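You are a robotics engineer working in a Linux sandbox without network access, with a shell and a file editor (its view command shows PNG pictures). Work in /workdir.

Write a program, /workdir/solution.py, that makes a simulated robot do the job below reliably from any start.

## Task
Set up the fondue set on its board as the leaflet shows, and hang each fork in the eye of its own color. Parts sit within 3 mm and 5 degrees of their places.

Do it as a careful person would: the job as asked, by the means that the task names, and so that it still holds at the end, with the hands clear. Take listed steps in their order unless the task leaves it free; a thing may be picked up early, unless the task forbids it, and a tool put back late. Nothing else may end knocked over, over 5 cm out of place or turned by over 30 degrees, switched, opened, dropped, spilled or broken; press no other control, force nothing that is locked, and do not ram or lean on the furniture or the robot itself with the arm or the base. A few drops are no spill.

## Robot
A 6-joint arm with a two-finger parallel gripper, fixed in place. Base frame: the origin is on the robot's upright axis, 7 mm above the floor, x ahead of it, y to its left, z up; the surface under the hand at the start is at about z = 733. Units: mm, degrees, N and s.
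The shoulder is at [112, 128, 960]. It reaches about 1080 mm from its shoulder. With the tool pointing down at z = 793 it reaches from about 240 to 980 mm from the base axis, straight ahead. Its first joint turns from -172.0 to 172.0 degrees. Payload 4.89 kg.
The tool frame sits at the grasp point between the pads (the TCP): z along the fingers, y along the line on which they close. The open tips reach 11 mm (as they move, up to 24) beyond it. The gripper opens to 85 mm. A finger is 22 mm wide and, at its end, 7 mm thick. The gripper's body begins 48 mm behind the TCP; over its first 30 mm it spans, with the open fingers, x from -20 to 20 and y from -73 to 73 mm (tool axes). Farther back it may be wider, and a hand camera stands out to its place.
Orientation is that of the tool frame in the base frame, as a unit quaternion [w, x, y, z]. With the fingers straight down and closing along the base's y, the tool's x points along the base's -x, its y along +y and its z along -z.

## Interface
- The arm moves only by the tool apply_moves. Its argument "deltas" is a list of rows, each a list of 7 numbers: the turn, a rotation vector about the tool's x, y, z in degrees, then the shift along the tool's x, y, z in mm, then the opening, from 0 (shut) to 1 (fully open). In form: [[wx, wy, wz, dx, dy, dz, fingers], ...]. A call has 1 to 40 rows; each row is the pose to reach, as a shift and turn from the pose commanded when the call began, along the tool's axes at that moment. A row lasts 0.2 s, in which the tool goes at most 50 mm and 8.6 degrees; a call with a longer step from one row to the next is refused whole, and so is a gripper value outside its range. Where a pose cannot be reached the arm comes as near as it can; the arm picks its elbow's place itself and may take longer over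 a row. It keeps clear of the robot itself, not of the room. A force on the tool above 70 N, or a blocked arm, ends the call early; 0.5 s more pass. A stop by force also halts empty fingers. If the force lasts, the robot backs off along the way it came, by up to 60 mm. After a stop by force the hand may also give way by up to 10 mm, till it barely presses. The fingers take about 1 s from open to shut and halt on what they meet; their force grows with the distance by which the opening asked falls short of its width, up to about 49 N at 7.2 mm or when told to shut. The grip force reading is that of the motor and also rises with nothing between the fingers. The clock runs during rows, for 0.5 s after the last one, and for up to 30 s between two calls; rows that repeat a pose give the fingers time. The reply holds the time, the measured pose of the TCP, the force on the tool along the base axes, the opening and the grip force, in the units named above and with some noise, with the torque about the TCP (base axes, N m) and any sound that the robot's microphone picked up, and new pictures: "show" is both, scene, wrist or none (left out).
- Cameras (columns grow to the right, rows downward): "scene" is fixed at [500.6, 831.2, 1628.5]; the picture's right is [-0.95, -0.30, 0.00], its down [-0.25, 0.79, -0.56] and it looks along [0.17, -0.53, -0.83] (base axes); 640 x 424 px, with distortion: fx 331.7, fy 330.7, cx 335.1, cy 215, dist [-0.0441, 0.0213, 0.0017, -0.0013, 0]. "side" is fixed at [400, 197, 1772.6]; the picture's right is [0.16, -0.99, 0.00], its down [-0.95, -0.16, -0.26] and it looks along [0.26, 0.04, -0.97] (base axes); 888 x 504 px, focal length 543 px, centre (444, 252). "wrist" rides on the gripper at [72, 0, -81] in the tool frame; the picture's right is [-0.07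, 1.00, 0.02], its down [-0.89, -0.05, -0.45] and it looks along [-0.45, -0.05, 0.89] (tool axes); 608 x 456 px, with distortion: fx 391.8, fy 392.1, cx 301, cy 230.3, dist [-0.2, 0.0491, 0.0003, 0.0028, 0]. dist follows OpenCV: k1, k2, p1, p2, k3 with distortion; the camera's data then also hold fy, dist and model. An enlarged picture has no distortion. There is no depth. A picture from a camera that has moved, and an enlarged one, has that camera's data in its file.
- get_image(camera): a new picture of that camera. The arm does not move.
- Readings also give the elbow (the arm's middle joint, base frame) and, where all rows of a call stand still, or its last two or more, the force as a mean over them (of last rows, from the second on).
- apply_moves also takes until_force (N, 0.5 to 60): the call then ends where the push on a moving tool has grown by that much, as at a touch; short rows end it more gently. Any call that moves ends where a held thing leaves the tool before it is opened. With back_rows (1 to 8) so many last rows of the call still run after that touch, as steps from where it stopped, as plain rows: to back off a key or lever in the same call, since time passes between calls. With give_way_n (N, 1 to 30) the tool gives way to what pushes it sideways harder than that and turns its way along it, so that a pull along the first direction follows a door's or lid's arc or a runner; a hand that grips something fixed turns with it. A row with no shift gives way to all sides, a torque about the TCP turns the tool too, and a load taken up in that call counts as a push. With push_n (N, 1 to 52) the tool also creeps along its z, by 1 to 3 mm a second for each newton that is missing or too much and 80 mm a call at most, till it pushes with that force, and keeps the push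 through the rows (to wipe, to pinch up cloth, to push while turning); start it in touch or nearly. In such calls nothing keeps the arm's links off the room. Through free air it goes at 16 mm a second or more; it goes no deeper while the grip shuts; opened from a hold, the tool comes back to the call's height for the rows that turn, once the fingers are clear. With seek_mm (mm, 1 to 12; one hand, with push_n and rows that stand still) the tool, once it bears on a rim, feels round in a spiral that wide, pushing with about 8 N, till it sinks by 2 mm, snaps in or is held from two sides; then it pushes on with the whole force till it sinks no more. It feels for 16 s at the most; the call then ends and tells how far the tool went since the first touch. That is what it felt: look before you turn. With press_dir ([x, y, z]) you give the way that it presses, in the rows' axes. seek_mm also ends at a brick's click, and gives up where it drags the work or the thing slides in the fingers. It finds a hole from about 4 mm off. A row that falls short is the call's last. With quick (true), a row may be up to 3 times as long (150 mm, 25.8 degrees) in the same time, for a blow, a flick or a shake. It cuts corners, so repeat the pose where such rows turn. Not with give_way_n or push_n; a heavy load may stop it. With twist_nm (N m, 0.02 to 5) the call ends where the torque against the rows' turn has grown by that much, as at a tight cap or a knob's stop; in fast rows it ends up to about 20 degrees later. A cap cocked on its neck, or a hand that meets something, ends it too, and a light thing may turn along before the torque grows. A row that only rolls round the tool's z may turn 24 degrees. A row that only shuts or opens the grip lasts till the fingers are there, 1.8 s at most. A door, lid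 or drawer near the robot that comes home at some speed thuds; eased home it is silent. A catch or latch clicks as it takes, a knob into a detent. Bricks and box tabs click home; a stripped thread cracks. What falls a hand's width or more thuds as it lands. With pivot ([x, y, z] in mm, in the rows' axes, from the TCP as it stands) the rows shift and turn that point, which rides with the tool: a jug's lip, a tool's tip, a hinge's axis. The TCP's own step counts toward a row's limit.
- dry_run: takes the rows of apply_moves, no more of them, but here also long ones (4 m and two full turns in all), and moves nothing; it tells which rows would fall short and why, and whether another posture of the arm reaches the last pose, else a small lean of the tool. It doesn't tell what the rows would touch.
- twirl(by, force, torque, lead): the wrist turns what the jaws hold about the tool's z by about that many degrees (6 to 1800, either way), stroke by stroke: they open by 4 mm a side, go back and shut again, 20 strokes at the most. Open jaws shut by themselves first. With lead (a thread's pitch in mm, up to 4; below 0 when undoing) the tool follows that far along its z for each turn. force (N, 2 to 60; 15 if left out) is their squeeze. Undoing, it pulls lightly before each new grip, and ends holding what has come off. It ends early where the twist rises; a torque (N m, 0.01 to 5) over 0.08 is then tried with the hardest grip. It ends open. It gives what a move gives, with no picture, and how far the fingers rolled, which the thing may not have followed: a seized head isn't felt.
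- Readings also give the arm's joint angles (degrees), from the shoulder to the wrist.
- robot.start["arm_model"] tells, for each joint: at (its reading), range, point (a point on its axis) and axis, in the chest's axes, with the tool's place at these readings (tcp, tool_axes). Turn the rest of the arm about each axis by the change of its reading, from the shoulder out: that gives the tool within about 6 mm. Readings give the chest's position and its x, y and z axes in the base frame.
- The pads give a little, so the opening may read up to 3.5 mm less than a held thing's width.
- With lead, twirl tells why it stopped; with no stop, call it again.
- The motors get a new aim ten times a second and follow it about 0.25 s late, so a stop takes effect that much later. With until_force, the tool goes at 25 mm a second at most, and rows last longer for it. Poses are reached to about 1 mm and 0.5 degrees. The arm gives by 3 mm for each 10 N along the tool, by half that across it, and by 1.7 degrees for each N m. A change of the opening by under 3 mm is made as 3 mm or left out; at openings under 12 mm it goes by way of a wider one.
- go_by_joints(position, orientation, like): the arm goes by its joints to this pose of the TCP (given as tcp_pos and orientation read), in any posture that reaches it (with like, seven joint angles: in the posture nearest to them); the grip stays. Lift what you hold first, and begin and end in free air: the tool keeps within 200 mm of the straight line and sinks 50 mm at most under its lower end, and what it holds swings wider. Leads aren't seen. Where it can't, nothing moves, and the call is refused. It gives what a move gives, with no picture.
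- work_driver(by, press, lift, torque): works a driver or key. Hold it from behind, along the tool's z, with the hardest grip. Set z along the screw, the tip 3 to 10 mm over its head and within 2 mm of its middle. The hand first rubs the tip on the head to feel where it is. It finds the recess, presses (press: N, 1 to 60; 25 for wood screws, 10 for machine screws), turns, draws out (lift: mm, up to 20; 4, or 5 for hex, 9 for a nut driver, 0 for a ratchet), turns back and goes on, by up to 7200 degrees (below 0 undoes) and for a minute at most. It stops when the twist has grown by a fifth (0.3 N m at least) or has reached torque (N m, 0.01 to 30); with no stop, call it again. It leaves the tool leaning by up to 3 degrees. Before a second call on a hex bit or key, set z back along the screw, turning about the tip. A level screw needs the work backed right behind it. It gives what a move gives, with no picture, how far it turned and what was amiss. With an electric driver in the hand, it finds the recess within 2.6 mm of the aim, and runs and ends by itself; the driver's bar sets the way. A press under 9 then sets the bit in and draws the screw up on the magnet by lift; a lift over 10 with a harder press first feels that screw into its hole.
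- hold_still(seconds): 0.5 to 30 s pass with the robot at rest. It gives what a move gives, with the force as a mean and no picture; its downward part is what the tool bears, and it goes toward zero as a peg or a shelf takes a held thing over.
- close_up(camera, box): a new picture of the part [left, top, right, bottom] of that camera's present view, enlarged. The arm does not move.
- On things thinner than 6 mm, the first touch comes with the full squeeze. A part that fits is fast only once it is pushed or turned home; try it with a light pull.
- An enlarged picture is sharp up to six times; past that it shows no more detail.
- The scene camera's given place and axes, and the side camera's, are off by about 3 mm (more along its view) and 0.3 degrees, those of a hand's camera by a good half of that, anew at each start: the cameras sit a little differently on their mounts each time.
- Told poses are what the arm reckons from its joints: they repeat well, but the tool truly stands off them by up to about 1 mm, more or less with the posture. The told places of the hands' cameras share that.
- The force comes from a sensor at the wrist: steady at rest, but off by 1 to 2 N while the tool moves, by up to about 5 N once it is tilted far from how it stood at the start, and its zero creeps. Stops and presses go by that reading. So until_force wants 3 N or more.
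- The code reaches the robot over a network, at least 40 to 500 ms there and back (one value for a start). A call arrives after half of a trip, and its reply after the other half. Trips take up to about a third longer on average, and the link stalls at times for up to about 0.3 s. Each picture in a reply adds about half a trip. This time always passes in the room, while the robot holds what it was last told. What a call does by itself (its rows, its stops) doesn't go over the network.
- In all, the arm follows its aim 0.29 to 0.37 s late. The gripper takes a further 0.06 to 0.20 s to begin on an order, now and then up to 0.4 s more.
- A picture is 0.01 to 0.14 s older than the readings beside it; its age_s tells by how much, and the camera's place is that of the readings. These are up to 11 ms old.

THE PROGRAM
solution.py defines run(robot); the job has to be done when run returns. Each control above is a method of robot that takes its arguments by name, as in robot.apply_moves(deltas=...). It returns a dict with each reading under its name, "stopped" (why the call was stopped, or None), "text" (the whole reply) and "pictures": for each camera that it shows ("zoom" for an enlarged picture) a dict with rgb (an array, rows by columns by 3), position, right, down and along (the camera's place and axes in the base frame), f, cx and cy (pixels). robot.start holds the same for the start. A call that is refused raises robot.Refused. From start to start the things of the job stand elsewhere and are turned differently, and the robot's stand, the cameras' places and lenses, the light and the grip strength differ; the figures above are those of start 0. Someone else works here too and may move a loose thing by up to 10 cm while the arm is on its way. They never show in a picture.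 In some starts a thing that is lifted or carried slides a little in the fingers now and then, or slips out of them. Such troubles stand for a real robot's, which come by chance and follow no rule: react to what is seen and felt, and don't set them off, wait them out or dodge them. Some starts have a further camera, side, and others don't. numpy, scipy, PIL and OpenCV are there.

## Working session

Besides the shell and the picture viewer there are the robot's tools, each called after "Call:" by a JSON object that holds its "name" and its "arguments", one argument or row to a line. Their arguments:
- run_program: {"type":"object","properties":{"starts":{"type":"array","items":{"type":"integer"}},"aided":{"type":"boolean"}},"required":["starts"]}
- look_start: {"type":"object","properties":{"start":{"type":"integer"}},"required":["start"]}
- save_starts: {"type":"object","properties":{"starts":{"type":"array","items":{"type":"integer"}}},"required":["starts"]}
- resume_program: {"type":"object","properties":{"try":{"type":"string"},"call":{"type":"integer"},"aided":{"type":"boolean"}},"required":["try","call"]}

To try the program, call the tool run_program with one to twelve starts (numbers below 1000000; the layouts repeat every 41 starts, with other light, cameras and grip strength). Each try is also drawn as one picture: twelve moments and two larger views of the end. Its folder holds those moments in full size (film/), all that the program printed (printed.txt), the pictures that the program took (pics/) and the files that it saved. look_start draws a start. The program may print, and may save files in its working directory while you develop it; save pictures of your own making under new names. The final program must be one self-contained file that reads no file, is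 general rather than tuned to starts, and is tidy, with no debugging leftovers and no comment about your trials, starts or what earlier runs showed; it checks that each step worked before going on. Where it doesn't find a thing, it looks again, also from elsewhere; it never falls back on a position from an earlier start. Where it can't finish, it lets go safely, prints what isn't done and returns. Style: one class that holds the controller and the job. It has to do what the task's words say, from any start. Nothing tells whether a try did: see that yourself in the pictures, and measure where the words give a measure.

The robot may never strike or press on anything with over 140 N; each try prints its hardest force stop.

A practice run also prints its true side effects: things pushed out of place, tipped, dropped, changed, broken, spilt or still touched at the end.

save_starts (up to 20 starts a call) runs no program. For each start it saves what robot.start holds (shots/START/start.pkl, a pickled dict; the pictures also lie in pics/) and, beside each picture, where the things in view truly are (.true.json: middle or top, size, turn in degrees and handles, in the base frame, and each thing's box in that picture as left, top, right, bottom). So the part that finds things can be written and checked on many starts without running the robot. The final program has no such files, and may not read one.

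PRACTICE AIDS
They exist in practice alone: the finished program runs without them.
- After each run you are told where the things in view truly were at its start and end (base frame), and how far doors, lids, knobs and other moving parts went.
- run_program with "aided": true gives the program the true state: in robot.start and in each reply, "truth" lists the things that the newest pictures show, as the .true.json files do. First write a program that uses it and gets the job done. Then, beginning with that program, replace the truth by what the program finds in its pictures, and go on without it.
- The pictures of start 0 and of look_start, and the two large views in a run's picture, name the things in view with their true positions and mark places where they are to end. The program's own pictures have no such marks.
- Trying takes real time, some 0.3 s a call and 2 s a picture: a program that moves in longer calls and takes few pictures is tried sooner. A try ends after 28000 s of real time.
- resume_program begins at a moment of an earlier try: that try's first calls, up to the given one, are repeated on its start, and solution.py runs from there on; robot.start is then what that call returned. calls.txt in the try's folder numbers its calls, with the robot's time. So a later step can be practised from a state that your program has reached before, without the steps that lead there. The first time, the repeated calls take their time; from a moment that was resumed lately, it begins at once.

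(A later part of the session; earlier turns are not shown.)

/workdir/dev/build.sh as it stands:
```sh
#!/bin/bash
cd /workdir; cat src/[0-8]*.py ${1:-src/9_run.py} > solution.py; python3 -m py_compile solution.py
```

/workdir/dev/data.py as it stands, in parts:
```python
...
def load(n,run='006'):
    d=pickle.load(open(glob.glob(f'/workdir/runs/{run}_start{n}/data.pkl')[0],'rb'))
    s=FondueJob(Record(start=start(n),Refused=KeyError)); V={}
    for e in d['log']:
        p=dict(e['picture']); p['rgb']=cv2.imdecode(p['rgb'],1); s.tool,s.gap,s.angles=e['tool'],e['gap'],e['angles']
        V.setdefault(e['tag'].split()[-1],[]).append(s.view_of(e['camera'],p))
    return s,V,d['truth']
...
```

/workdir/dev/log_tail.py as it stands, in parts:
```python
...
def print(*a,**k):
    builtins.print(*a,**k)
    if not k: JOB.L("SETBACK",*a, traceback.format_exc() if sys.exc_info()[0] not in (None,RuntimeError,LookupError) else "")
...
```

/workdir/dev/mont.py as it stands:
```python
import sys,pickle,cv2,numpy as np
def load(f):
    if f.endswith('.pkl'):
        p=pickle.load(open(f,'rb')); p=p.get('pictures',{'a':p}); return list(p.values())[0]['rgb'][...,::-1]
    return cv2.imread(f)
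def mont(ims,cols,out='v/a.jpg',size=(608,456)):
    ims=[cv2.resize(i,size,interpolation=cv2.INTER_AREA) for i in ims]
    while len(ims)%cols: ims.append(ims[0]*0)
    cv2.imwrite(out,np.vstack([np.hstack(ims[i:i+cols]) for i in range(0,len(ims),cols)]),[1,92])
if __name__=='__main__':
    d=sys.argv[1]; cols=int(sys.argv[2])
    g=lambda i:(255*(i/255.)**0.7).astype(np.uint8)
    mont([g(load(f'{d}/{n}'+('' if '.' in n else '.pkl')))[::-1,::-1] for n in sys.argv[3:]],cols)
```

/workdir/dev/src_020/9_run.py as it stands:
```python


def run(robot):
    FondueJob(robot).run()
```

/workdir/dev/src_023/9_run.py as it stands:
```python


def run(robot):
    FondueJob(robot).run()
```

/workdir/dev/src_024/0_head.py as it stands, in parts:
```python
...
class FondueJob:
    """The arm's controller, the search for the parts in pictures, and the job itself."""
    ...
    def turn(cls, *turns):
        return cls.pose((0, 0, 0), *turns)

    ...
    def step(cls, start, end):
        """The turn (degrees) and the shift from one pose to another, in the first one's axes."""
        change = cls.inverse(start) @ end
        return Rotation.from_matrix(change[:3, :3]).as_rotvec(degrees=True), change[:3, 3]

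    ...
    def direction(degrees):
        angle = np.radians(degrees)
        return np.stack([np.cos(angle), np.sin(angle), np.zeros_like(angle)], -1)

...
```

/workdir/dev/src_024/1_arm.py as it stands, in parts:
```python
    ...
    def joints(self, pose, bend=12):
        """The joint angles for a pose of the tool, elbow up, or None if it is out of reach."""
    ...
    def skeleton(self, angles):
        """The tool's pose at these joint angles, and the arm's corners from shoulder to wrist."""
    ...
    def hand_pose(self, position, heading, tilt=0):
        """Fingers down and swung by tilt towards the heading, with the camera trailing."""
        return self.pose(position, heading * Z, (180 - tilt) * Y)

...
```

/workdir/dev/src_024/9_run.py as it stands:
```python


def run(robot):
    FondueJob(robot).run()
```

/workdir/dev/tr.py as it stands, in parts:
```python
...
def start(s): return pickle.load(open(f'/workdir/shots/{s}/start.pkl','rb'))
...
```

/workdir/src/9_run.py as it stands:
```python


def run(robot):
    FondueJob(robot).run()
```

Call:
{"name": "resume_program", "arguments": {
  "try": "025_start31",
  "call": 954,
  "aided": true
}}

```text
start 31: the program ran to its end; ended at 3152 s after 2 calls; force stops 0; side effects: fondue fork yellow is still touched; picture: runs/026_start31/film.png
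truly, at the start (base frame, mm): fondue board middle [532.0, -303.0, 792.0], turned -124.0 degrees; burner cup middle [350.0, -204.0, 749.0], turned -139.0 degrees; burner cover middle [443.0, -162.0, 744.0], turned 119.0 degrees; stand leg middle [242.0, -520.0, 780.0], turned 15.0 degrees; stand leg middle [252.0, -557.0, 780.0], turned 15.0 degrees; stand leg middle [262.0, -595.0, 780.0], turned 15.0 degrees; stand ring middle [408.0, -482.0, 744.0], turned -127.0 degrees; fondue pot middle [220.0, -373.0, 766.0], turned -3.0 degrees; pot lid middle [600.0, -15.0, 755.0], turned -99.0 degrees; green fondue fork middle [711.0, -145.0, 755.0], turned -21.0 degrees; red fondue fork middle [750.0, -160.0, 755.0], turned -21.0 degrees; blue fondue fork middle [789.0, -175.0, 755.0], turned -21.0 degrees; yellow fondue fork middle [835.0, -187.0, 755.0], turned -18.0 degrees; leg rack middle [252.0, -557.0, 747.0], turned -75.0 degrees
truly, at the end (base frame, mm): fondue board middle [533.0, -304.0, 792.0], turned -123.0 degrees; burner cup middle [554.0, -271.0, 765.0], turned -115.0 degrees; burner cover middle [554.0, -270.0, 780.0], turned 120.0 degrees; stand leg middle [596.0, -300.0, 790.0], turned -34.0 degrees; stand leg middle [557.0, -221.0, 790.0], turned 87.0 degrees; stand leg middle [509.0, -294.0, 790.0], turned 27.0 degrees; stand ring middle [555.0, -272.0, 829.0], turned -80.0 degrees; fondue pot middle [563.0, -242.0, 860.0], turned -105.0 degrees; pot lid middle [554.0, -272.0, 902.0], turned -108.0 degrees; green fondue fork middle [496.0, -393.0, 832.0], turned -123.0 degrees; red fondue fork middle [750.0, -160.0, 755.0], turned -21.0 degrees; blue fondue fork middle [524.0, -412.0, 832.0], turned 56.0 degrees; yellow fondue fork middle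 [467.0, -373.0, 860.0], turned 57.0 degrees; leg rack middle [252.0, -557.0, 747.0], turned -75.0 degrees; fondue leaflet middle [785.0, -452.0, 864.0], turned -138.0 degrees; fork rest middle [763.0, -185.0, 745.0], turned -21.0 degrees
.0, 17.0], 'yaw': 120.0, 'tilt': 0, 'foot_top_z': [772.0, 789.0]}, {'name': 'stand leg', 'centre': [596.0, -300.0, 790.0], 'size': [23.0, 6.0, 78.0], 'yaw': -34.0, 'tilt': 0, 'foot_top_z': [751.0, 829.0]}, {'name': 'stand leg', 'centre': [557.0, -221.0, 790.0], 'size': [23.0, 6.0, 78.0], 'yaw': 87.0, 'tilt': 0, 'foot_top_z': [751.0, 829.0]}, {'name': 'stand leg', 'centre': [509.0, -294.0, 790.0], 'size': [23.0, 6.0, 78.0], 'yaw': 27.0, 'tilt': 0, 'foot_top_z': [751.0, 829.0]}, {'name': 'stand ring', 'centre': [555.0, -272.0, 829.0], 'size': [105.0, 105.0, 16.0], 'yaw': -80.0, 'tilt': 0, 'foot_top_z': [821.0, 837.0]}, {'name': 'fondue pot', 'centre': [563.0, -242.0, 860.0], 'size': [182.0, 119.0, 61.0], 'yaw': -105.0, 'tilt': 0, 'foot_top_z': [830.0, 891.0]}, {'name': 'pot lid', 'centre': [554.0, -272.0, 902.0], 'size': [120.0, 120.0, 38.0], 'yaw': -108.0, 'tilt': 0, 'foot_top_z': [883.0, 921.0]}, {'name': 'green fondue fork', 'centre': [496.0, -393.0, 832.0], 'size': [13.0, 13.0, 145.0], 'yaw': -123.0, 'tilt': 0, 'foot_top_z': [759.0, 905.0]}, {'name': 'red fondue fork', 'centre': [750.0, -160.0, 755.0], 'size': [13.0, 13.0, 145.0], 'yaw': -21.0, 'tilt': 90, 'foot_top_z': [749.0, 762.0]}, {'name': 'blue fondue fork', 'centre': [524.0, -412.0, 832.0], 'size': [13.0, 13.0, 145.0], 'yaw': 56.0, 'tilt': 0, 'foot_top_z': [759.0, 905.0]}, {'name': 'yellow fondue fork', 'centre': [467.0, -373.0, 932.0], 'size': [13.0, 13.0, 145.0], 'yaw': 57.0, 'tilt': 1, 'foot_top_z': [859.0, 1005.0]}, {'name': 'leg rack', 'centre': [252.0, -557.0, 747.0], 'size':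 [116.0, 54.0, 21.0], 'yaw': -75.0, 'tilt': 0, 'foot_top_z': [736.0, 757.0]}, {'name': 'fondue leaflet', 'centre': [785.0, -452.0, 864.0], 'size': [404.0, 185.0, 255.0], 'yaw': -138.0, 'tilt': 0, 'foot_top_z': [736.0, 991.0]}, {'name': 'fork rest', 'centre': [763.0, -185.0, 745.0], 'size': [167.0, 112.0, 18.0], 'yaw': -21.0, 'tilt': 0, 'foot_top_z': [736.0, 753.0]}]}
time: 3152.0
tcp_pos: [450.7, -363.0, 899.1]
orientation: [0.586, 0.229, 0.758, -0.172]
contact_force: [1.3, -0.8, 1.1]
torque: [0.03, 0.23, -0.06]
finger_gap: 12.4
grasp_force: 53.5
joint angles: [-76.4, 46.5, 0.0, 143.5, 260.2, 48.5, -13.0]
elbow: [139.0, -298.1, 1251.8]
out of reach, approached as far as the arm can: row 30 (row 30: the arm would meet the robot's body; short by 4.0 mm and 0.0 degrees)
joints allow a turn about the tool's z of: [180.0, 0.0]
chest position: [0.1, -0.1, 959.9]
chest axes: [[1.0, 0.0, 0.0], [0.0, 1.0, 0.0], [0.0, 0.0, 1.0]]
```

```bash
cd /workdir && head -c 1500 runs/026_start31/printed.txt; echo; cat dev/off_tail.py; cat dev/data.py | head -40; ls runs/026_start31/pics
```

```text
[451.2, -363.4, 970.7] [-76.3, 29.8, 0.0, 145.9, 245.9, 48.6, -12.9] [116.9, -204.0, 1328.9]
{'stopped': None, 'text': "would fall short: row 8, 9, 10, 11 (row 8: the arm would meet the robot's body; short by 10.0 mm and 0.0 degrees; no clear posture reaches the last pose from here; it does with the tool turned by [4.0, 10.0, -10.0] degrees about the base axes)", 'would fall short': "row 8, 9, 10, 11 (row 8: the arm would meet the robot's body; short by 10.0 mm and 0.0 degrees; no clear posture reaches the last pose from here; it does with the tool turned by [4.0, 10.0, -10.0] degrees about the base axes)", 'truth': [{'name': 'fondue board', 'centre': [533.0, -304.0, 792.0], 'size': [242.0, 175.0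, 112.0], 'yaw': -123.0, 'tilt': 0, 'foot_top_z': [736.0, 848.0]}, {'name': 'burner cup', 'centre': [554.0, -271.0, 765.0], 'size': [52.0, 52.0, 27.0], 'yaw': -115.0, 'tilt': 0, 'foot_top_z': [751.0, 779.0]}, {'name': 'burner cover', 'centre': [554.0, -270.0, 780.0], 'size': [52.0, 52.0, 17.0], 'yaw': 120.0, 'tilt': 0, 'foot_top_z': [772.0, 789.0]}, {'name': 'stand leg', 'centre': [596.0, -300.0, 790.0], 'size': [23.0, 6.0, 78.0], 'yaw': -34.0, 'tilt': 0, 'foot_top_z': [751.0, 829.0]}, {'name': 'stand leg', 'centre': [557.0, -221.0, 790.0], 'size': [23.0, 6.0, 78.0], 'yaw': 87.0, 'tilt': 0, 'foot_top_z': [751.0, 829.0]}, {'name': 'stand leg', 'centre': [509.0, -294.0, 790.0], 'size': [23.0, 6.0, 78.0], 'yaw': 27.0, 'tilt': 0, 'foot_top_z': [751.0, 829.0]}, {'name': 'stand ring', 'cent
import sys,glob,pickle,time; sys.path[:0]=['/workdir','/workdir/dev']
from solution import *; from tr import start
from mont import mont
np.set_printoptions(suppress=True,precision=2,linewidth=200)
STARTS=[3,5,7,12,15,17,18,19,24,28,31,32]
def load(n,run='006'):
    d=pickle.load(open(glob.glob(f'/workdir/runs/{run}_start{n}/data.pkl')[0],'rb'))
    s=FondueJob(Record(start=start(n),Refused=KeyError)); V={}
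    for e in d['log']:
        p=dict(e['picture']); p['rgb']=cv2.imdecode(p['rgb'],1); s.tool,s.gap,s.angles=e['tool'],e['gap'],e['angles']
        V.setdefault(e['tag'].split()[-1],[]).append(s.view_of(e['camera'],p))
    return s,V,d['truth']
def show(v):
    o=v.rgb[...,::-1].copy(); o[v.usable==0]=o[v.usable==0]//2+np.uint8([60,0,0]); return o
def overlay(s,v,shape,corners,cam=None,others=(),o=None):
    o=(255*(v.rgb[...,::-1]/255)**.75).astype(np.uint8).copy() if o is None else o
    L=s.outline(v,v.pose if cam is None else cam,shape,corners,others)
    for p in L.pixels.round().astype(int): o[p[1],p[0]]=(255,255,0); o[p[1],p[0]-1]=(255,255,0)
    return o
def calibrated(n):
    s,V,T=load(n); b=[t for t in T if 'board' in t['name']][0]
    r=s.spot_board(V['board'][0],b['centre'],60); r=s.fit_sized(V["board"][:3]+V["survey"],'board',r.pose,r.size,(8,8,8,2,.03),(10,6,4,2,1,.7),(2,.3))
    s.board,s.scale,s.table=r.pose,r.size,r.pose[2,3]
    for vs in V.values():
        for v in vs:
            if v.camera=='wrist': v.pose=v.pose@r.trim
    return s,V,T
def replay(f):
    import re
    f=sorted(glob.glob('/workdir/runs/'+f))[0] if not f.startswith('/') else f
    d=pickle.load(open(f,'rb')); global _S
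    if '_S' not in globals(): _S=FondueJob(Record(start=start(0),Refused=KeyError))
    s=_S; s.__dict__.update(pickle.loads(d['state'])); s.shapes['board']=s.board_shape(s.colours)
    V=[Record(**dict(v,rgb=cv2.imdecode(v['rgb'],1),usable=cv2.imdecode(v['usable'],0))) for v in d['views']]
    return s,V,d
def crop(s,v,p,mm,img=None,size=120):
    c=s.project(v,p); h=mm/s.pixel_size(v,np.array(p,float)); k=size/2/h
    return cv2.warpAffine(show(v) if img is None else img,np.array([[k,0,size/2-k*c[0]],[0,k,size/2-k*c[1]]]),(size,size),flags=cv2.INTER_CUBIC)
grey=lambda m: cv2.cvtColor((np.clip(m,0,1)*255).astype(np.uint8),cv2.COLOR_GRAY2BGR)
def topmap(s,pts=None,k=.45,marks=()):
1020_scene.json
1020_scene.png
```

View /workdir/runs/026_start31/film.png

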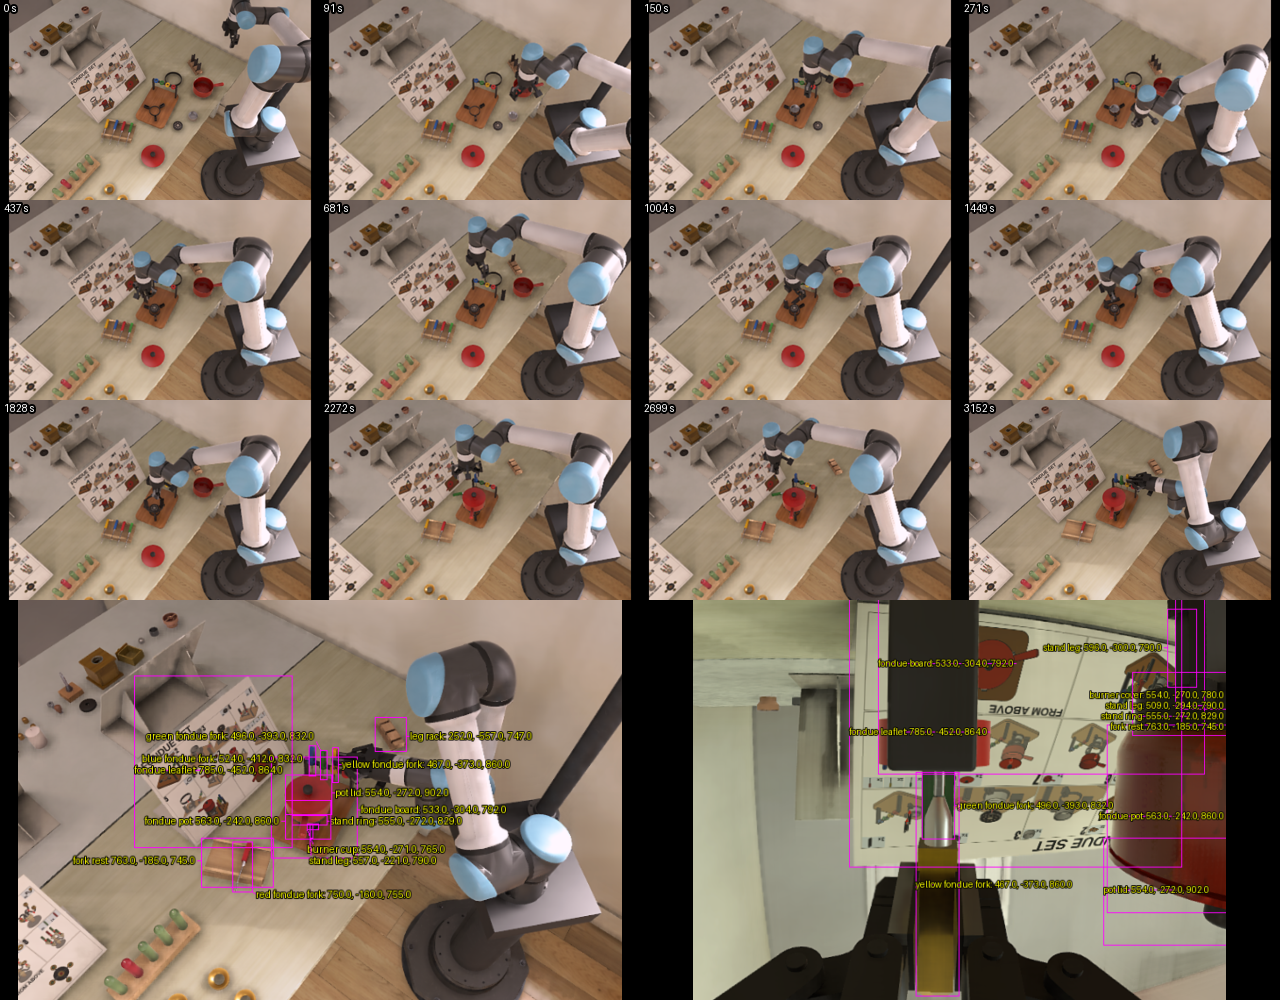

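```bash
cd /workdir && cat > dev/x2_tail.py <<'EOF'

import pickle
def run(robot):
    s=FondueJob(robot); rng=np.random.default_rng(1); out=[]
    a0=s.joints(s.tool,bend=0)
    while len(out)<700:
        b=rng.uniform(-85,60); r=rng.uniform(250,700)
        P=s.hand_pose((*(r*s.direction(b))[:2],rng.uniform(745,1000)),b+rng.uniform(-100,100),rng.uniform(0,82))
        if rng.random()<.3: P=P@s.turn(rng.choice([90,180,270])*Z)
        a=s.joints(P)
        if a is None or abs(a[5])>168 or a[2]<115: continue
        poses=[s.skeleton(a0+(a-a0)*k)[0] for k in np.linspace(0,1,9)[1:]]
        rows=[np.r_[(*s.step(s.tool,p),1)].tolist() for p in poses]
        try: t=robot.dry_run(deltas=rows)['text']
        except robot.Refused as e: t='refused '+str(e)
        out.append((P,a,s.skeleton(a)[1],t))
    pickle.dump((s.arm,out),open('dry.pkl','wb'))
EOF
dev/build.sh dev/x2_tail.py
```

```text
(no output)
```

Call:
{"name": "run_program", "arguments": {
  "starts": [31],
  "aided": true
}}

```text
start 31: the program ran to its end; ended at 278 s after 700 calls; force stops 0; side effects: none; picture: runs/027_start31/film.png
truly, at the start (base frame, mm): fondue board middle [532.0, -303.0, 792.0], turned -124.0 degrees; burner cup middle [350.0, -204.0, 749.0], turned -139.0 degrees; burner cover middle [443.0, -162.0, 744.0], turned 119.0 degrees; stand leg middle [242.0, -520.0, 780.0], turned 15.0 degrees; stand leg middle [252.0, -557.0, 780.0], turned 15.0 degrees; stand leg middle [262.0, -595.0, 780.0], turned 15.0 degrees; stand ring middle [408.0, -482.0, 744.0], turned -127.0 degrees; fondue pot middle [220.0, -373.0, 766.0], turned -3.0 degrees; pot lid middle [600.0, -15.0, 755.0], turned -99.0 degrees; green fondue fork middle [711.0, -145.0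, 755.0], turned -21.0 degrees; red fondue fork middle [750.0, -160.0, 755.0], turned -21.0 degrees; blue fondue fork middle [789.0, -175.0, 755.0], turned -21.0 degrees; yellow fondue fork middle [835.0, -187.0, 755.0], turned -18.0 degrees; leg rack middle [252.0, -557.0, 747.0], turned -75.0 degrees
truly, at the end (base frame, mm): fondue board middle [532.0, -303.0, 792.0], turned -124.0 degrees; burner cup middle [350.0, -204.0, 749.0], turned -139.0 degrees; burner cover middle [443.0, -162.0, 744.0], turned 119.0 degrees; stand leg middle [242.0, -520.0, 780.0], turned 15.0 degrees; stand leg middle [252.0, -557.0, 780.0], turned 15.0 degrees; stand leg middle [262.0, -595.0, 780.0], turned 15.0 degrees; stand ring middle [408.0, -482.0, 744.0], turned -127.0 degrees; fondue pot middle [220.0, -373.0, 766.0], turned -3.0 degrees; pot lid middle [600.0, -15.0, 755.0], turned -99.0 degrees; green fondue fork middle [711.0, -145.0, 755.0], turned -21.0 degrees; red fondue fork middle [750.0, -160.0, 755.0], turned -21.0 degrees; blue fondue fork middle [789.0, -175.0, 755.0], turned -21.0 degrees; yellow fondue fork middle [835.0, -187.0, 755.0], turned -18.0 degrees; leg rack middle [252.0, -557.0, 747.0], turned -75.0 degrees
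```

```bash
cd /workdir && cat > dev/t19.py <<'EOF'
import pickle,re,collections,numpy as np
np.set_printoptions(suppress=True,precision=0,linewidth=200)
arm,out=pickle.load(open('runs/027_start31/dry.pkl','rb')); print(arm)
C=collections.Counter(re.sub(r'[-\d.]+','',t.split(';')[0]).replace(', ','') for *_,t in out); print(C)
bad=[(P,a,c,t) for P,a,c,t in out if 'short' in t and 'would fall short' in t]
for P,a,c,t in bad[:45]: print(a,c[3],c[4],c[5],P[:3,3],re.sub(r'.*\(row \d: ','',t)[:60])
EOF
python3 dev/t19.py
```

```text
namespace(base=array([ 60.,  -0., 960.]), upper=np.float64(424.99103149752045), fore=np.float64(392.00826138850493), offset=np.float64(99.98496762188795), hand=np.float64(242.09514000000001), aside=np.float64(134.0548446804628), limits=array([[-170.,  170.],
       [ -95.,  112.],
       [   2.,  164.],
       [ -66.,  273.],
       [-170.,  170.],
       [-175.,  175.]]))
Counter({'every row is in reach': 588, "would fall short: row  (row : the arm would meet the robot's body": 90, 'would fall short: row  (row : joint  at its end ( is at the shoulder)': 22})
[-76.  42. 152. 224. 107. 116.] [ 108. -186.  895.] [ 238. -153.  895.] [ 259. -236.  946.] [ 220. -368.  746.] joint 6 at its end (1 is at the shoulder); short by 6.0 mm a
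[-119.   -2.  154.  155.   53.  -85.] [ -23. -151. 1039.] [  94. -216. 1039.] [  45. -303. 1045.] [ 168. -384.  852.] the arm would meet the robot's body; short by 8.0 mm and 2.0
[-109.    7.  137.  154.   86.   67.] [ -29. -266. 1061.] [  98. -308. 1061.] [  66. -402. 1078.] [  69. -446.  840.] the arm would meet the robot's body; short by 5.0 mm and 5.0
[-41.  33. 150. 190. 151.  82.] [ 216. -138.  925.] [305. -38. 925.] [ 380. -104.  937.] [ 250. -271.  819.] the arm would meet the robot's body; short by 8.0 mm and 4.0
[-114.   18.  140.  161.   87.   33.] [ -52. -254.  998.] [  71. -308.  998.] [  30. -399. 1001.] [  39. -413.  760.] the arm would meet the robot's body; short by 32.0 mm and 19
[-57.  15. 129. 155.  99. 131.] [ 245. -286. 1051.] [ 357. -213. 1051.] [ 411. -295. 1070.] [ 402. -355.  836.] joint 6 at its end (1 is at the shoulder); short by 6.0 mm a
[-77. -30. 134.  68.  74. 110.] [  98. -164. 1229.] [ 229. -134. 1229.] [ 247. -212. 1169.] [278. -60. 983.] the arm would meet the robot's body; short by 22.0 mm and 14
[ 40.  48. 143. 188. 156.  94.] [247. 155. 859.] [161. 258. 859.] [238. 322. 853.] [375. 149. 755.] the arm would meet the robot's body; short by 6.0 mm and 1.0
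[-147.  -13.  133.   58.   56. -164.] [-145. -132. 1174.] [ -72. -245. 1174.] [-110. -269. 1085.] [ 113. -285.  994.] the arm would meet the robot's body; short by 31.0 mm and 8.
[-116.  -19.  152.  149.   84.  -21.] [  -3. -133. 1092.] [ 118. -190. 1092.] [  76. -277. 1119.] [  72. -347.  887.] the arm would meet the robot's body; short by 14.0 mm and 6.
[-102.   25.  116.  176.   80.  166.] [ -32. -418. 1044.] [  99. -447. 1044.] [  82. -526. 1102.] [  95. -670.  908.] joint 6 at its end (1 is at the shoulder); short by 6.0 mm a
[-136.   12.  152.  146.   69. -132.] [ -83. -136.  998.] [   9. -234.  998.] [ -60. -299.  968.] [  49. -314.  752.] the arm would meet the robot's body; short by 38.0 mm and 3.
[-125.   -5.  126.   66.   64.  107.] [-110. -243. 1183.] [  -1. -320. 1183.] [ -33. -367. 1101.] [ 156. -281.  976.] the arm would meet the robot's body; short by 19.0 mm and 23
[-54.  35. 144. 157.  34. 154.] [ 207. -203.  915.] [ 315. -124.  915.] [ 369. -199.  877.] [503. -39. 753.] joint 6 at its end (1 is at the shoulder); short by 10.0 mm 
[ 60. -22. 153. 145. 114. -31.] [ 128.  118. 1097.] [  12.  185. 1097.] [  60.  269. 1121.] [172. 266. 906.] the arm would meet the robot's body; short by 6.0 mm and 1.0
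[-111.  -22.  143.  132.   50.  -73.] [  -2. -163. 1151.] [ 123. -211. 1151.] [  88. -303. 1170.] [ 222. -392.  989.] the arm would meet the robot's body; short by 9.0 mm and 3.0
[-84.  61. 141. 260.  57. -19.] [  85. -223.  802.] [ 218. -208.  802.] [ 224. -262.  886.] [ 376. -416.  777.] the arm would meet the robot's body; short by 5.0 mm and 1.0
[-31.  15. 135. 175. 155.  62.] [ 324. -159. 1035.] [ 393.  -44. 1035.] [ 470.  -91. 1078.] [ 394. -302.  988.] the arm would meet the robot's body; short by 55.0 mm and 24
[-108.   21.  135.  161.   86.  138.] [ -35. -299.  998.] [  92. -340.  998.] [  62. -435. 1006.] [  73. -459.  766.] joint 6 at its end (1 is at the shoulder); short by 11.0 mm 
[-137.  -12.  144.   94.   70. -156.] [ -88. -137. 1115.] [   4. -235. 1115.] [ -54. -289. 1053.] [ 105. -255.  874.] the arm would meet the robot's body; short by 25.0 mm and 4.
[-147.  -14.  146.   72.   28. -154.] [ -99. -102. 1108.] [ -27. -215. 1108.] [ -68. -241. 1020.] [ 131. -367.  964.] the arm would meet the robot's body; short by 31.0 mm and 11
[-120.  -20.  142.   92.   29.  146.] [ -32. -163. 1150.] [  85. -229. 1150.] [  42. -304. 1099.] [ 255. -356.  997.] the arm would meet the robot's body; short by 19.0 mm and 26
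[-48.  40. 135. 235. 157.  28.] [ 265. -230.  896.] [ 365. -141.  896.] [ 398. -178.  983.] [ 285. -387.  937.] the arm would meet the robot's body; short by 28.0 mm and 11
[-41.  30. 132. 224.  57. 163.] [ 310. -217.  953.] [ 398. -116.  953.] [ 434. -147. 1041.] [ 655. -164.  943.] joint 6 at its end (1 is at the shoulder); short by 5.0 mm a
[-126.   13.  146.   94.   51.  -74.] [ -79. -191. 1009.] [  29. -270. 1009.] [   4. -304.  918.] [ 228. -256.  839.] the arm would meet the robot's body; short by 27.0 mm and 8.
[ -2.  19. 116. 137. 152.  88.] [ 474.  -17. 1085.] [ 479.  117. 1085.] [ 579.  113. 1087.] [ 574. -100.  973.] the arm would meet the robot's body; short by 64.0 mm and 15
[-115.   21.  135.  132.   44. -122.] [ -74. -284.  997.] [  47. -341.  997.] [   8. -423.  955.] [ 195. -434.  802.] the arm would meet the robot's body; short by 11.0 mm and 3.
[-119.  -29.  147.  121.   91.   17.] [  -8. -123. 1151.] [ 109. -188. 1151.] [  61. -275. 1158.] [  48. -287.  917.] the arm would meet the robot's body; short by 4.0 mm and 2.0
[-144.   -9.  134.   62.   57. -165.] [-147. -150. 1156.] [ -69. -258. 1156.] [-105. -285. 1067.] [ 118. -284.  975.] the arm would meet the robot's body; short by 23.0 mm and 6.
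[-85.  47. 146. 241.  76. -12.] [  80. -224.  867.] [ 214. -211.  867.] [ 220. -277.  942.] [ 295. -447.  786.] the arm would meet the robot's body; short by 4.0 mm and 1.0
[-143.   35.  152.  180.   37.   81.] [ -95. -119.  918.] [ -13. -225.  918.] [ -92. -285.  905.] [  41. -427.  760.] the arm would meet the robot's body; short by 10.0 mm and 5.
[-113.  -10.  149.  166.   76.  155.] [ -13. -168. 1083.] [ 110. -222. 1083.] [  75. -303. 1129.] [  86. -425.  921.] the arm would meet the robot's body; short by 13.0 mm and 28
[-38.  44. 153. 208. 148. 167.] [ 202. -112.  889.] [286.  -7. 889.] [363. -68. 908.] [ 254. -245.  783.] joint 6 at its end (1 is at the shoulder); short by 5.0 mm a
[-95.  -5. 127. 130.  70. 112.] [  36. -295. 1174.] [ 170. -306. 1174.] [ 161. -404. 1188.] [ 242. -443.  963.] joint 6 at its end (1 is at the shoulder); short by 2.0 mm a
[-114.   -9.  136.  113.   72. -129.] [ -39. -227. 1144.] [  84. -280. 1144.] [  46. -370. 1120.] [ 134. -349.  896.] the arm would meet the robot's body; short by 26.0 mm and 4.
[-149.    8.  130.   61.   64.   96.] [-215. -168. 1089.] [-145. -283. 1089.] [-164. -294.  991.] [  73. -276.  944.] the arm would meet the robot's body; short by 19.0 mm and 15
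[ 46.  27. 116. 167. 150.  63.] [ 355.  308. 1026.] [ 258.  401. 1026.] [ 321.  467. 1067.] [507. 358. 955.] the arm would meet the robot's body; short by 45.0 mm and 5.
[-116.  -26.  142.  116.   90.   42.] [ -13. -148. 1173.] [ 107. -208. 1173.] [  63. -297. 1173.] [  61. -298.  931.] the arm would meet the robot's body; short by 19.0 mm and 14
[-94.  16. 124. 190.  95.  94.] [  34. -366. 1070.] [ 168. -376. 1070.] [ 163. -439. 1148.] [ 130. -624.  995.] joint 6 at its end (1 is at the shoulder); short by 1.0 mm a
[ 45. -27. 134. 107. 103.  89.] [ 190.  131. 1226.] [  96.  225. 1226.] [ 166.  296. 1226.] [205. 258. 990.] the arm would meet the robot's body; short by 68.0 mm and 5.
[-54.  17. 130. 176. 113. 125.] [ 258. -277. 1040.] [ 367. -199. 1040.] [ 418. -269. 1089.] [ 403. -414.  896.] joint 6 at its end (1 is at the shoulder); short by 5.0 mm a
[-119.   22.  140.  172.   22.  -79.] [ -76. -242.  982.] [  41. -308.  982.] [  -7. -393. 1000.] [ 180. -518.  910.] the arm would meet the robot's body; short by 8.0 mm and 9.0
[-119.   48.  145.  263.   36.  -17.] [ -51. -198.  864.] [  66. -264.  864.] [  49. -294.  957.] [ 155. -506.  908.] the arm would meet the robot's body; short by 5.0 mm and 3.0
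[-110.   40.  140.  210.   60.  139.] [ -34. -256.  894.] [  91. -302.  894.] [  61. -384.  944.] [ 139. -523.  762.] joint 6 at its end (1 is at the shoulder); short by 8.0 mm a
[-55.  31. 123. 187. 155.  53.] [ 283. -324.  976.] [ 393. -248.  976.] [ 440. -316. 1031.] [ 293. -488.  946.] the arm would meet the robot's body; short by 24.0 mm and 15
```

```bash
cd /workdir && cat > dev/t19.py <<'EOF'
import pickle,re,collections,numpy as np
np.set_printoptions(suppress=True,precision=0,linewidth=200)
arm,out=pickle.load(open('runs/027_start31/dry.pkl','rb'))
st=pickle.load(open('shots/31/start.pkl','rb')); print(st['joint angles'],st['tcp_pos'])
bad=[(P,a,c,t) for P,a,c,t in out if 'would fall short' in t]
for P,a,c,t in bad:
    if 'joint 6' in t: print(a,t[17:230])
print()
for P,a,c,t in sorted(bad,key=lambda b:b[1][4]):
    if 'joint 6' not in t: print(a,c[3],c[4],t[17:t.index('(')], 'NOCLEAR' if 'no clear' in t else '')
EOF
python3 dev/t19.py | cut -c1-200 | awk 'NR<8 || NR>23'
```

```text
[-99.4, -1.6, 0.0, 108.3, 106.6, 90.0, -99.4] [116.9, -479.2, 1030.7]
[-76.  42. 152. 224. 107. 116.]  row 8 (row 8: joint 6 at its end (1 is at the shoulder); short by 6.0 mm and 60.0 degrees; another posture of the arm reaches the last pose)
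[-57.  15. 129. 155.  99. 131.]  row 8 (row 8: joint 6 at its end (1 is at the shoulder); short by 6.0 mm and 53.0 degrees; another posture of the arm reaches the last pose)
[-102.   25.  116.  176.   80.  166.]  row 6, 7, 8 (row 6: joint 6 at its end (1 is at the shoulder); short by 6.0 mm and 81.0 degrees; another posture of the arm reaches the last pose)
[-54.  35. 144. 157.  34. 154.]  row 7, 8 (row 7: joint 6 at its end (1 is at the shoulder); short by 10.0 mm and 46.0 degrees; another posture of the arm reaches the last pose)
[-108.   21.  135.  161.   86.  138.]  row 6, 7, 8 (row 6: joint 6 at its end (1 is at the shoulder); short by 11.0 mm and 104.0 degrees; another posture of the arm reaches the last pose)
[-41.  30. 132. 224.  57. 163.]  row 8 (row 8: joint 6 at its end (1 is at the shoulder); short by 5.0 mm and 21.0 degrees; another posture of the arm reaches the last pose)

[-114.   28.  117.  171.   18.  -64.] [-109. -388. 1009.] [  14. -441. 1009.]  row 6, 7, 8  NOCLEAR
[-89.  62. 134. 263.  21. -23.] [  64. -264.  782.] [ 198. -262.  782.]  row 8  NOCLEAR
[-119.   22.  140.  172.   22.  -79.] [ -76. -242.  982.] [  41. -308.  982.]  row 7, 8  NOCLEAR
[-76.  70. 141. 271.  23. -28.] [ 109. -191.  770.] [ 239. -158.  770.]  row 7, 8  NOCLEAR
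[-147.  -14.  146.   72.   28. -154.] [ -99. -102. 1108.] [ -27. -215. 1108.]  row 3, 4, 5, 6, 7, 8  NOCLEAR
[-120.  -20.  142.   92.   29.  146.] [ -32. -163. 1150.] [  85. -229. 1150.]  row 4, 5, 6, 7, 8  NOCLEAR
[-131.   10.  119.   92.   30. -132.] [-187. -289. 1130.] [ -85. -376. 1130.]  row 5, 6, 7, 8  NOCLEAR
[-144.   20.  135.   96.   31. -152.] [-194. -183. 1007.] [-116. -292. 1007.]  row 3, 4, 5, 6, 7, 8  NOCLEAR
[-131.   59.  146.  261.   33.  -30.] [ -67. -149.  824.] [  34. -236.  824.]  row 3, 4, 5, 6, 7, 8  NOCLEAR
[-119.   48.  145.  263.   36.  -17.] [ -51. -198.  864.] [  66. -264.  864.]  row 4, 5, 6, 7, 8  NOCLEAR
[-116.    5.  122.  122.   37.  -96.] [ -93. -314. 1150.] [  27. -373. 1150.]  row 8  NOCLEAR
[-143.   35.  152.  180.   37.   81.] [ -95. -119.  918.] [ -13. -225.  918.]  row 3, 4, 5, 6, 7, 8  NOCLEAR
[-120.   17.  142.   94.   39. -160.] [ -74. -232. 1000.] [  43. -299. 1000.]  row 6, 7, 8  NOCLEAR
[-113.   22.  124.   78.   39.   17.] [ -88. -351. 1029.] [  36. -403. 1029.]  row 7, 8  NOCLEAR
[-95.  55. 138. 229.  40.  44.] [  36. -261.  822.] [ 169. -273.  822.]  row 8  NOCLEAR
[-120.   13.  142.  127.   40.   56.] [ -69. -227. 1020.] [  47. -294. 1020.]  row 6, 7, 8  NOCLEAR
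[-115.   21.  135.  132.   44. -122.] [ -74. -284.  997.] [  47. -341.  997.]  row 7, 8  NOCLEAR
[-54.  69. 139. 261.  44. -28.] [ 185. -174.  768.] [294. -96. 768.]  row 7, 8  NOCLEAR
[-122.   23.  137.  192.   45.   42.] [ -99. -254.  984.] [  14. -326.  984.]  row 6, 7, 8  NOCLEAR
[-128.    2.  137.  104.   48.  -47.] [-108. -214. 1089.] [  -3. -297. 1089.]  row 5, 6, 7, 8  NOCLEAR
[-145.  -10.  135.   70.   48.  -65.] [-141. -142. 1154.] [ -63. -252. 1154.]  row 3, 4, 5, 6, 7, 8  NOCLEAR
[-111.  -22.  143.  132.   50.  -73.] [  -2. -163. 1151.] [ 123. -211. 1151.]  row 5, 6, 7, 8  NOCLEAR
[-126.   13.  146.   94.   51.  -74.] [ -79. -191. 1009.] [  29. -270. 1009.]  row 5, 6, 7, 8  NOCLEAR
[-134.   16.  119.   59.   52.   99.] [-217. -282. 1097.] [-121. -376. 1097.]  row 4, 5, 6, 7, 8  NOCLEAR
[-119.   -2.  154.  155.   53.  -85.] [ -23. -151. 1039.] [  94. -216. 1039.]  row 4, 5, 6, 7, 8  NOCLEAR
[-147.  -13.  133.   58.   56. -164.] [-145. -132. 1174.] [ -72. -245. 1174.]  row 3, 4, 5, 6, 7, 8  NOCLEAR
[-84.  61. 141. 260.  57. -19.] [  85. -223.  802.] [ 218. -208.  802.]  row 7, 8  NOCLEAR
[-127.   -8.  145.   71.   57. -166.] [ -66. -169. 1095.] [  41. -249. 1095.]  row 4, 5, 6, 7, 8  NOCLEAR
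[-144.   -9.  134.   62.   57. -165.] [-147. -150. 1156.] [ -69. -258. 1156.]  row 3, 4, 5, 6, 7, 8  NOCLEAR
[-112.   34.  138.  213.   60.   60.] [ -49. -273.  923.] [  76. -323.  923.]  row 7, 8  NOCLEAR
[-118.   -9.  144.  112.   60. -132.] [ -39. -184. 1099.] [  79. -248. 1099.]  row 4, 5, 6, 7, 8  NOCLEAR
[-115.   27.  148.  221.   61.   65.] [ -38. -207.  948.] [  83. -264.  948.]  row 6, 7, 8  NOCLEAR
[-148.   -4.  126.   65.   61.  108.] [-197. -159. 1179.] [-126. -273. 1179.]  row 3, 4, 5, 6, 7, 8  NOCLEAR
[-149.    8.  130.   61.   64.   96.] [-215. -168. 1089.] [-145. -283. 1089.]  row 3, 4, 5, 6, 7, 8  NOCLEAR
[-125.   -5.  126.   66.   64.  107.] [-110. -243. 1183.] [  -1. -320. 1183.]  row 5, 6, 7, 8  NOCLEAR
[-130.  -17.  131.   83.   65.  125.] [ -90. -180. 1210.] [  13. -266. 1210.]  row 3, 4, 5, 6, 7, 8  NOCLEAR
[-115.    9.  119.   93.   66.  120.] [ -97. -340. 1135.] [  25. -396. 1135.]  row 6, 7, 8  NOCLEAR
[-115.    8.  127.  123.   67. -119.] [ -84. -304. 1103.] [  38. -361. 1103.]  row 8  NOCLEAR
[-113.  -31.  143.  126.   67.  -57.] [   5. -132. 1176.] [ 129. -184. 1176.]  row 7, 8  
[-127.  -24.  135.  106.   67. -103.] [ -56. -152. 1208.] [  50. -234. 1208.]  row 3, 4, 5, 6, 7, 8  NOCLEAR
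[-128.    0.  139.   69.   68.    8.] [-100. -204. 1089.] [   5. -287. 1089.]  row 4, 5, 6, 7, 8  NOCLEAR
[-136.   12.  152.  146.   69. -132.] [ -83. -136.  998.] [   9. -234.  998.]  row 4, 5, 6, 7, 8  NOCLEAR
[-137.  -12.  144.   94.   70. -156.] [ -88. -137. 1115.] [   4. -235. 1115.]  row 3, 4, 5, 6, 7, 8  NOCLEAR
[-119.    1.  149.  179.   70. -122.] [ -40. -179. 1045.] [  78. -245. 1045.]  row 5, 6, 7, 8  NOCLEAR
[-110.   -8.  145.  126.   71. -121.] [ -13. -195. 1093.] [ 113. -242. 1093.]  row 6, 7, 8  NOCLEAR
[-93.  -3. 136.  65.  72.   8.] [  46. -265. 1121.] [ 179. -272. 1121.]  row 8  NOCLEAR
[ -23.  -22.  145.   83.   72. -159.] [ 219.  -68. 1141.] [ 272.   55. 1141.]  row 8  NOCLEAR
[-109.   57.  136.  244.   72.  -14.] [ -29. -256.  810.] [  98. -300.  810.]  row 8  NOCLEAR
[-114.   -9.  136.  113.   72. -129.] [ -39. -227. 1144.] [  84. -280. 1144.]  row 6, 7, 8  NOCLEAR
[-119.  -11.  151.  160.   73.  -40.] [ -21. -148. 1074.] [  97. -212. 1074.]  row 4, 5, 6, 7, 8  NOCLEAR
[-111.  -20.  153.  126.   73.  158.] [   8. -133. 1094.] [ 133. -182. 1094.]  row 5, 6, 7, 8  
[-77. -30. 134.  68.  74. 110.] [  98. -164. 1229.] [ 229. -134. 1229.]  row 8  
[-119.   -8.  138.  126.   75.  -13.] [ -56. -211. 1129.] [  62. -275. 1129.]  row 5, 6, 7, 8  NOCLEAR
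[-85.  47. 146. 241.  76. -12.] [  80. -224.  867.] [ 214. -211.  867.]  row 8  NOCLEAR
[-113.  -29.  135.   89.   76.  -51.] [  -5. -156. 1222.] [ 119. -208. 1222.]  row 5, 6, 7, 8  NOCLEAR
[-113.  -10.  149.  166.   76.  155.] [ -13. -168. 1083.] [ 110. -222. 1083.]  row 5, 6, 7, 8  
[-124.  -31.  142.  123.   78.  -42.] [ -22. -121. 1185.] [  88. -196. 1185.]  row 3, 4, 5, 6, 7, 8  NOCLEAR
[-80.  64. 132. 262.  82.  87.] [ 109. -272.  768.] [ 241. -248.  768.]  row 8  NOCLEAR
[-108.   -8.  131.  146.   83.  -16.] [ -24. -256. 1171.] [ 104. -298. 1171.]  row 8  NOCLEAR
[-116.  -19.  152.  149.   84.  -21.] [  -3. -133. 1092.] [ 118. -190. 1092.]  row 4, 5, 6, 7, 8  
[ 35. -24. 145. 120.  85. -95.] [ 194.   95. 1149.] [ 117.  204. 1149.]  row 8  NOCLEAR
[-109.    7.  137.  154.   86.   67.] [ -29. -266. 1061.] [  98. -308. 1061.]  row 8  NOCLEAR
[-115.  -31.  135.  107.   86.   39.] [  -9. -146. 1227.] [ 112. -203. 1227.]  row 4, 5, 6, 7, 8  NOCLEAR
[-114.   18.  140.  161.   87.   33.] [ -52. -254.  998.] [  71. -308.  998.]  row 8  NOCLEAR
[ 40. -25. 140. 136.  88.  -5.] [ 195.  113. 1181.] [ 109.  216. 1181.]  row 8  NOCLEAR
[ 41. -26. 146. 121.  89. -64.] [ 176.  102. 1145.] [  87.  203. 1145.]  row 8  NOCLEAR
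[-116.  -26.  142.  116.   90.   42.] [ -13. -148. 1173.] [ 107. -208. 1173.]  row 4, 5, 6, 7, 8  NOCLEAR
[-119.  -29.  147.  121.   91.   17.] [  -8. -123. 1151.] [ 109. -188. 1151.]  row 3, 4, 5, 6, 7, 8  NOCLEAR
[ 45. -27. 134. 107. 103.  89.] [ 190.  131. 1226.] [  96.  225. 1226.]  row 8  NOCLEAR
[ 60. -22. 153. 145. 114. -31.] [ 128.  118. 1097.] [  12.  185. 1097.]  row 7, 8  NOCLEAR
[  -5.   65.  132.  269.  145. -166.] [332. -26. 764.] [345. 107. 764.]  row 8  NOCLEAR
[-56.  51. 142. 211. 147.  69.] [ 196. -204.  845.] [ 308. -130.  845.]  row 8  NOCLEAR
[ 52.  10. 141. 161. 149.  79.] [ 225.  208. 1036.] [ 120.  291. 1036.]  row 8  NOCLEAR
[ 46.  27. 116. 167. 150.  63.] [ 355.  308. 1026.] [ 258.  401. 1026.]  row 8  NOCLEAR
[-41.  33. 150. 190. 151.  82.] [ 216. -138.  925.] [305. -38. 925.]  row 8  NOCLEAR
[ -2.  19. 116. 137. 152.  88.] [ 474.  -17. 1085.] [ 479.  117. 1085.]  row 8  
[-68.  48. 129. 185. 154.  81.] [ 188. -311.  851.] [ 312. -260.  851.]  row 8  NOCLEAR
[-55.  31. 123. 187. 155.  53.] [ 283. -324.  976.] [ 393. -248.  976.]  row 8  NOCLEAR
[ -33.   -1.  136.   87.  155. -130.] [ 288. -146. 1110.] [ 360.  -33. 1110.]  row 8  NOCLEAR
[-31.  15. 135. 175. 155.  62.] [ 324. -159. 1035.] [ 393.  -44. 1035.]  row 8  NOCLEAR
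[ 40.  48. 143. 188. 156.  94.] [247. 155. 859.] [161. 258. 859.]  row 7, 8  NOCLEAR
[ 45.  60. 118. 235. 156.  31.] [329. 268. 782.] [234. 363. 782.]  row 8  NOCLEAR
[-48.  40. 135. 235. 157.  28.] [ 265. -230.  896.] [ 365. -141.  896.]  row 8  NOCLEAR
[-81.  57. 125. 203. 158.  68.] [ 114. -338.  801.] [ 246. -317.  801.]  row 8  NOCLEAR
[-15.   8. 130. 104. 158.  36.] [ 369.  -82. 1089.] [ 404.   48. 1089.]  row 8  NOCLEAR
[-13.  26. 133. 144. 159. 106.] [380. -72. 977.] [410.  58. 977.]  row 7, 8  NOCLEAR
[  14.    6.  134.   90.  160. -127.] [ 349.   70. 1080.] [ 318.  200. 1080.]  row 7, 8  NOCLEAR
[ 41.  48. 150. 212. 161.  75.] [206. 127. 873.] [118. 228. 873.]  row 7, 8  NOCLEAR
[-55.  -3. 136. 100. 161.  35.] [ 213. -216. 1114.] [ 323. -139. 1114.]  row 8  NOCLEAR
[ -54.   49.  116.  206.  162. -133.] [ 309. -342.  858.] [ 417. -264.  858.]  row 7, 8  NOCLEAR
```

```bash
cd /workdir && cat > dev/t19.py <<'EOF'
import pickle,re,collections,numpy as np
np.set_printoptions(suppress=True,precision=0,linewidth=200)
arm,out=pickle.load(open('runs/027_start31/dry.pkl','rb'))
R=[(np.hypot(*(c[3]-arm.base)[:2]),c[3][2],a,'body' in t) for P,a,c,t in out if a[0]>-100 and a[4]<144 and c[3][2]<930 and 'joint 6' not in t]
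for r in sorted(R,key=lambda r:r[0])[:48]: print('%.0f %.0f'%r[:2],r[2],'BAD'*r[3])
EOF
python3 dev/t19.py; cat dev/t17.py
```

```text
173 883 [-52.  47. 154. 249. 104. -78.] 
176 877 [-20.  48. 153. 248.  78. -11.] 
184 897 [ 28.  42. 153. 249.  47. -26.] 
191 857 [-28.  52. 150. 261.  88.  -1.] 
194 870 [ 66.  49. 150. 252. 134.  27.] 
197 900 [ 16.  40. 151. 208.  20. -73.] 
197 770 [-76.  70. 141. 271.  23. -28.] BAD
198 859 [  6.  51. 149. 248. 102.  10.] 
201 908 [ -30.   38.  151.  248.  139. -156.] 
201 871 [-97.  48. 149. 256.  98. -85.] 
203 914 [-10.  36. 151. 192.  31. -84.] 
214 768 [-54.  69. 139. 261.  44. -28.] BAD
220 860 [ 27.  49. 146. 258.  50. -18.] 
220 892 [-20.  41. 148. 242.  54. 156.] 
224 867 [-85.  47. 146. 241.  76. -12.] BAD
224 802 [-84.  61. 141. 260.  57. -19.] BAD
227 808 [ 14.  60. 141. 254. 107.  12.] 
228 918 [-25.  35. 147. 214.  57. -41.] 
230 860 [-12.  49. 145. 236.  64.  65.] 
244 750 [-39.  69. 134. 270. 132. 106.] 
246 875 [-98.  44. 143. 257.  47. -15.] 
247 852 [-48.  49. 142. 259.  97.   3.] 
248 861 [  30.   47.  142.  227.  138. -136.] 
252 891 [ 51.  41. 143. 206. 130.  57.] 
252 819 [  7.  56. 139. 232. 139.  45.] 
252 888 [-79.  41. 143. 228. 117.  25.] 
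258 903 [ 29.  38. 143. 209. 132.  51.] 
261 913 [-18.  36. 142. 239.  25. -26.] 
262 822 [-95.  55. 138. 229.  40.  44.] BAD
263 920 [ -68.   34.  142.  217.  106. -163.] 
263 782 [-89.  62. 134. 263.  21. -23.] BAD
265 909 [ 17.  37. 142. 218.  86.  -4.] 
268 792 [  30.   60.  135.  257.   52. -108.] 
270 845 [-54.  50. 138. 249.  57. -17.] 
274 927 [-13.  33. 141. 230.  50. -23.] 
276 768 [-80.  64. 132. 262.  82.  87.] BAD
280 890 [ -8.  41. 139. 244. 121. -76.] 
281 834 [-14.  52. 136. 249.  70.  79.] 
281 894 [-97.  40. 139. 195.  38.  20.] 
288 818 [-39.  55. 134. 261.  48.  78.] 
289 902 [ 57.  38. 138. 214. 119.  32.] 
292 753 [ -5.  66. 128. 253.  41. -25.] 
294 927 [-39.  34. 138. 236.  93.   2.] 
295 906 [-56.  38. 137. 217. 106.  18.] 
297 922 [  5.  35. 137. 178. 133.  81.] 
299 839 [ 51.  51. 134. 223. 133.  41.] 
299 884 [ 48.  42. 136. 247.  98. -87.] 
300 833 [-20.  52. 133. 236.  71.  76.] 
# replans every take of the given runs
from data import *
def one(r):
    out=r.split('/')[-1]+':'
    for f in sorted(glob.glob(r+'/*take_*.pkl')):
        s,V,d=replay(f)
        if s.held is None: continue
        part,s.held=s.held,None; old=s.hold; s.emptied=s.emptied[:len(s.emptied)-len(s.bedding(part))]
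        seat=[x for x in s.seats if x.kind==part.kind and not x.done][0]; t=time.time()
        g=s.plan(part,s.goals(seat),seat.depth*s.scale+s.POISE,120 if not part.fallen else np.inf)
        roomy=g and s.open_above(s.shifted(s.above(g.pick,55),-22*Z),95,s.obstacles(without=part))
        out+=' %s %.0f>%s%s(%.0fs)'%(part.kind[:3],old.total,g and '%.0f'%g.total,'' if roomy else '!',time.time()-t)
    return out
if __name__=='__main__':
    from multiprocessing import Pool
    cv2.setNumThreads(1)
    for l in Pool(2).imap(one,[f for g in sys.argv[1:] for f in sorted(glob.glob('/workdir/runs/'+g))]): print(l,flush=True)
```

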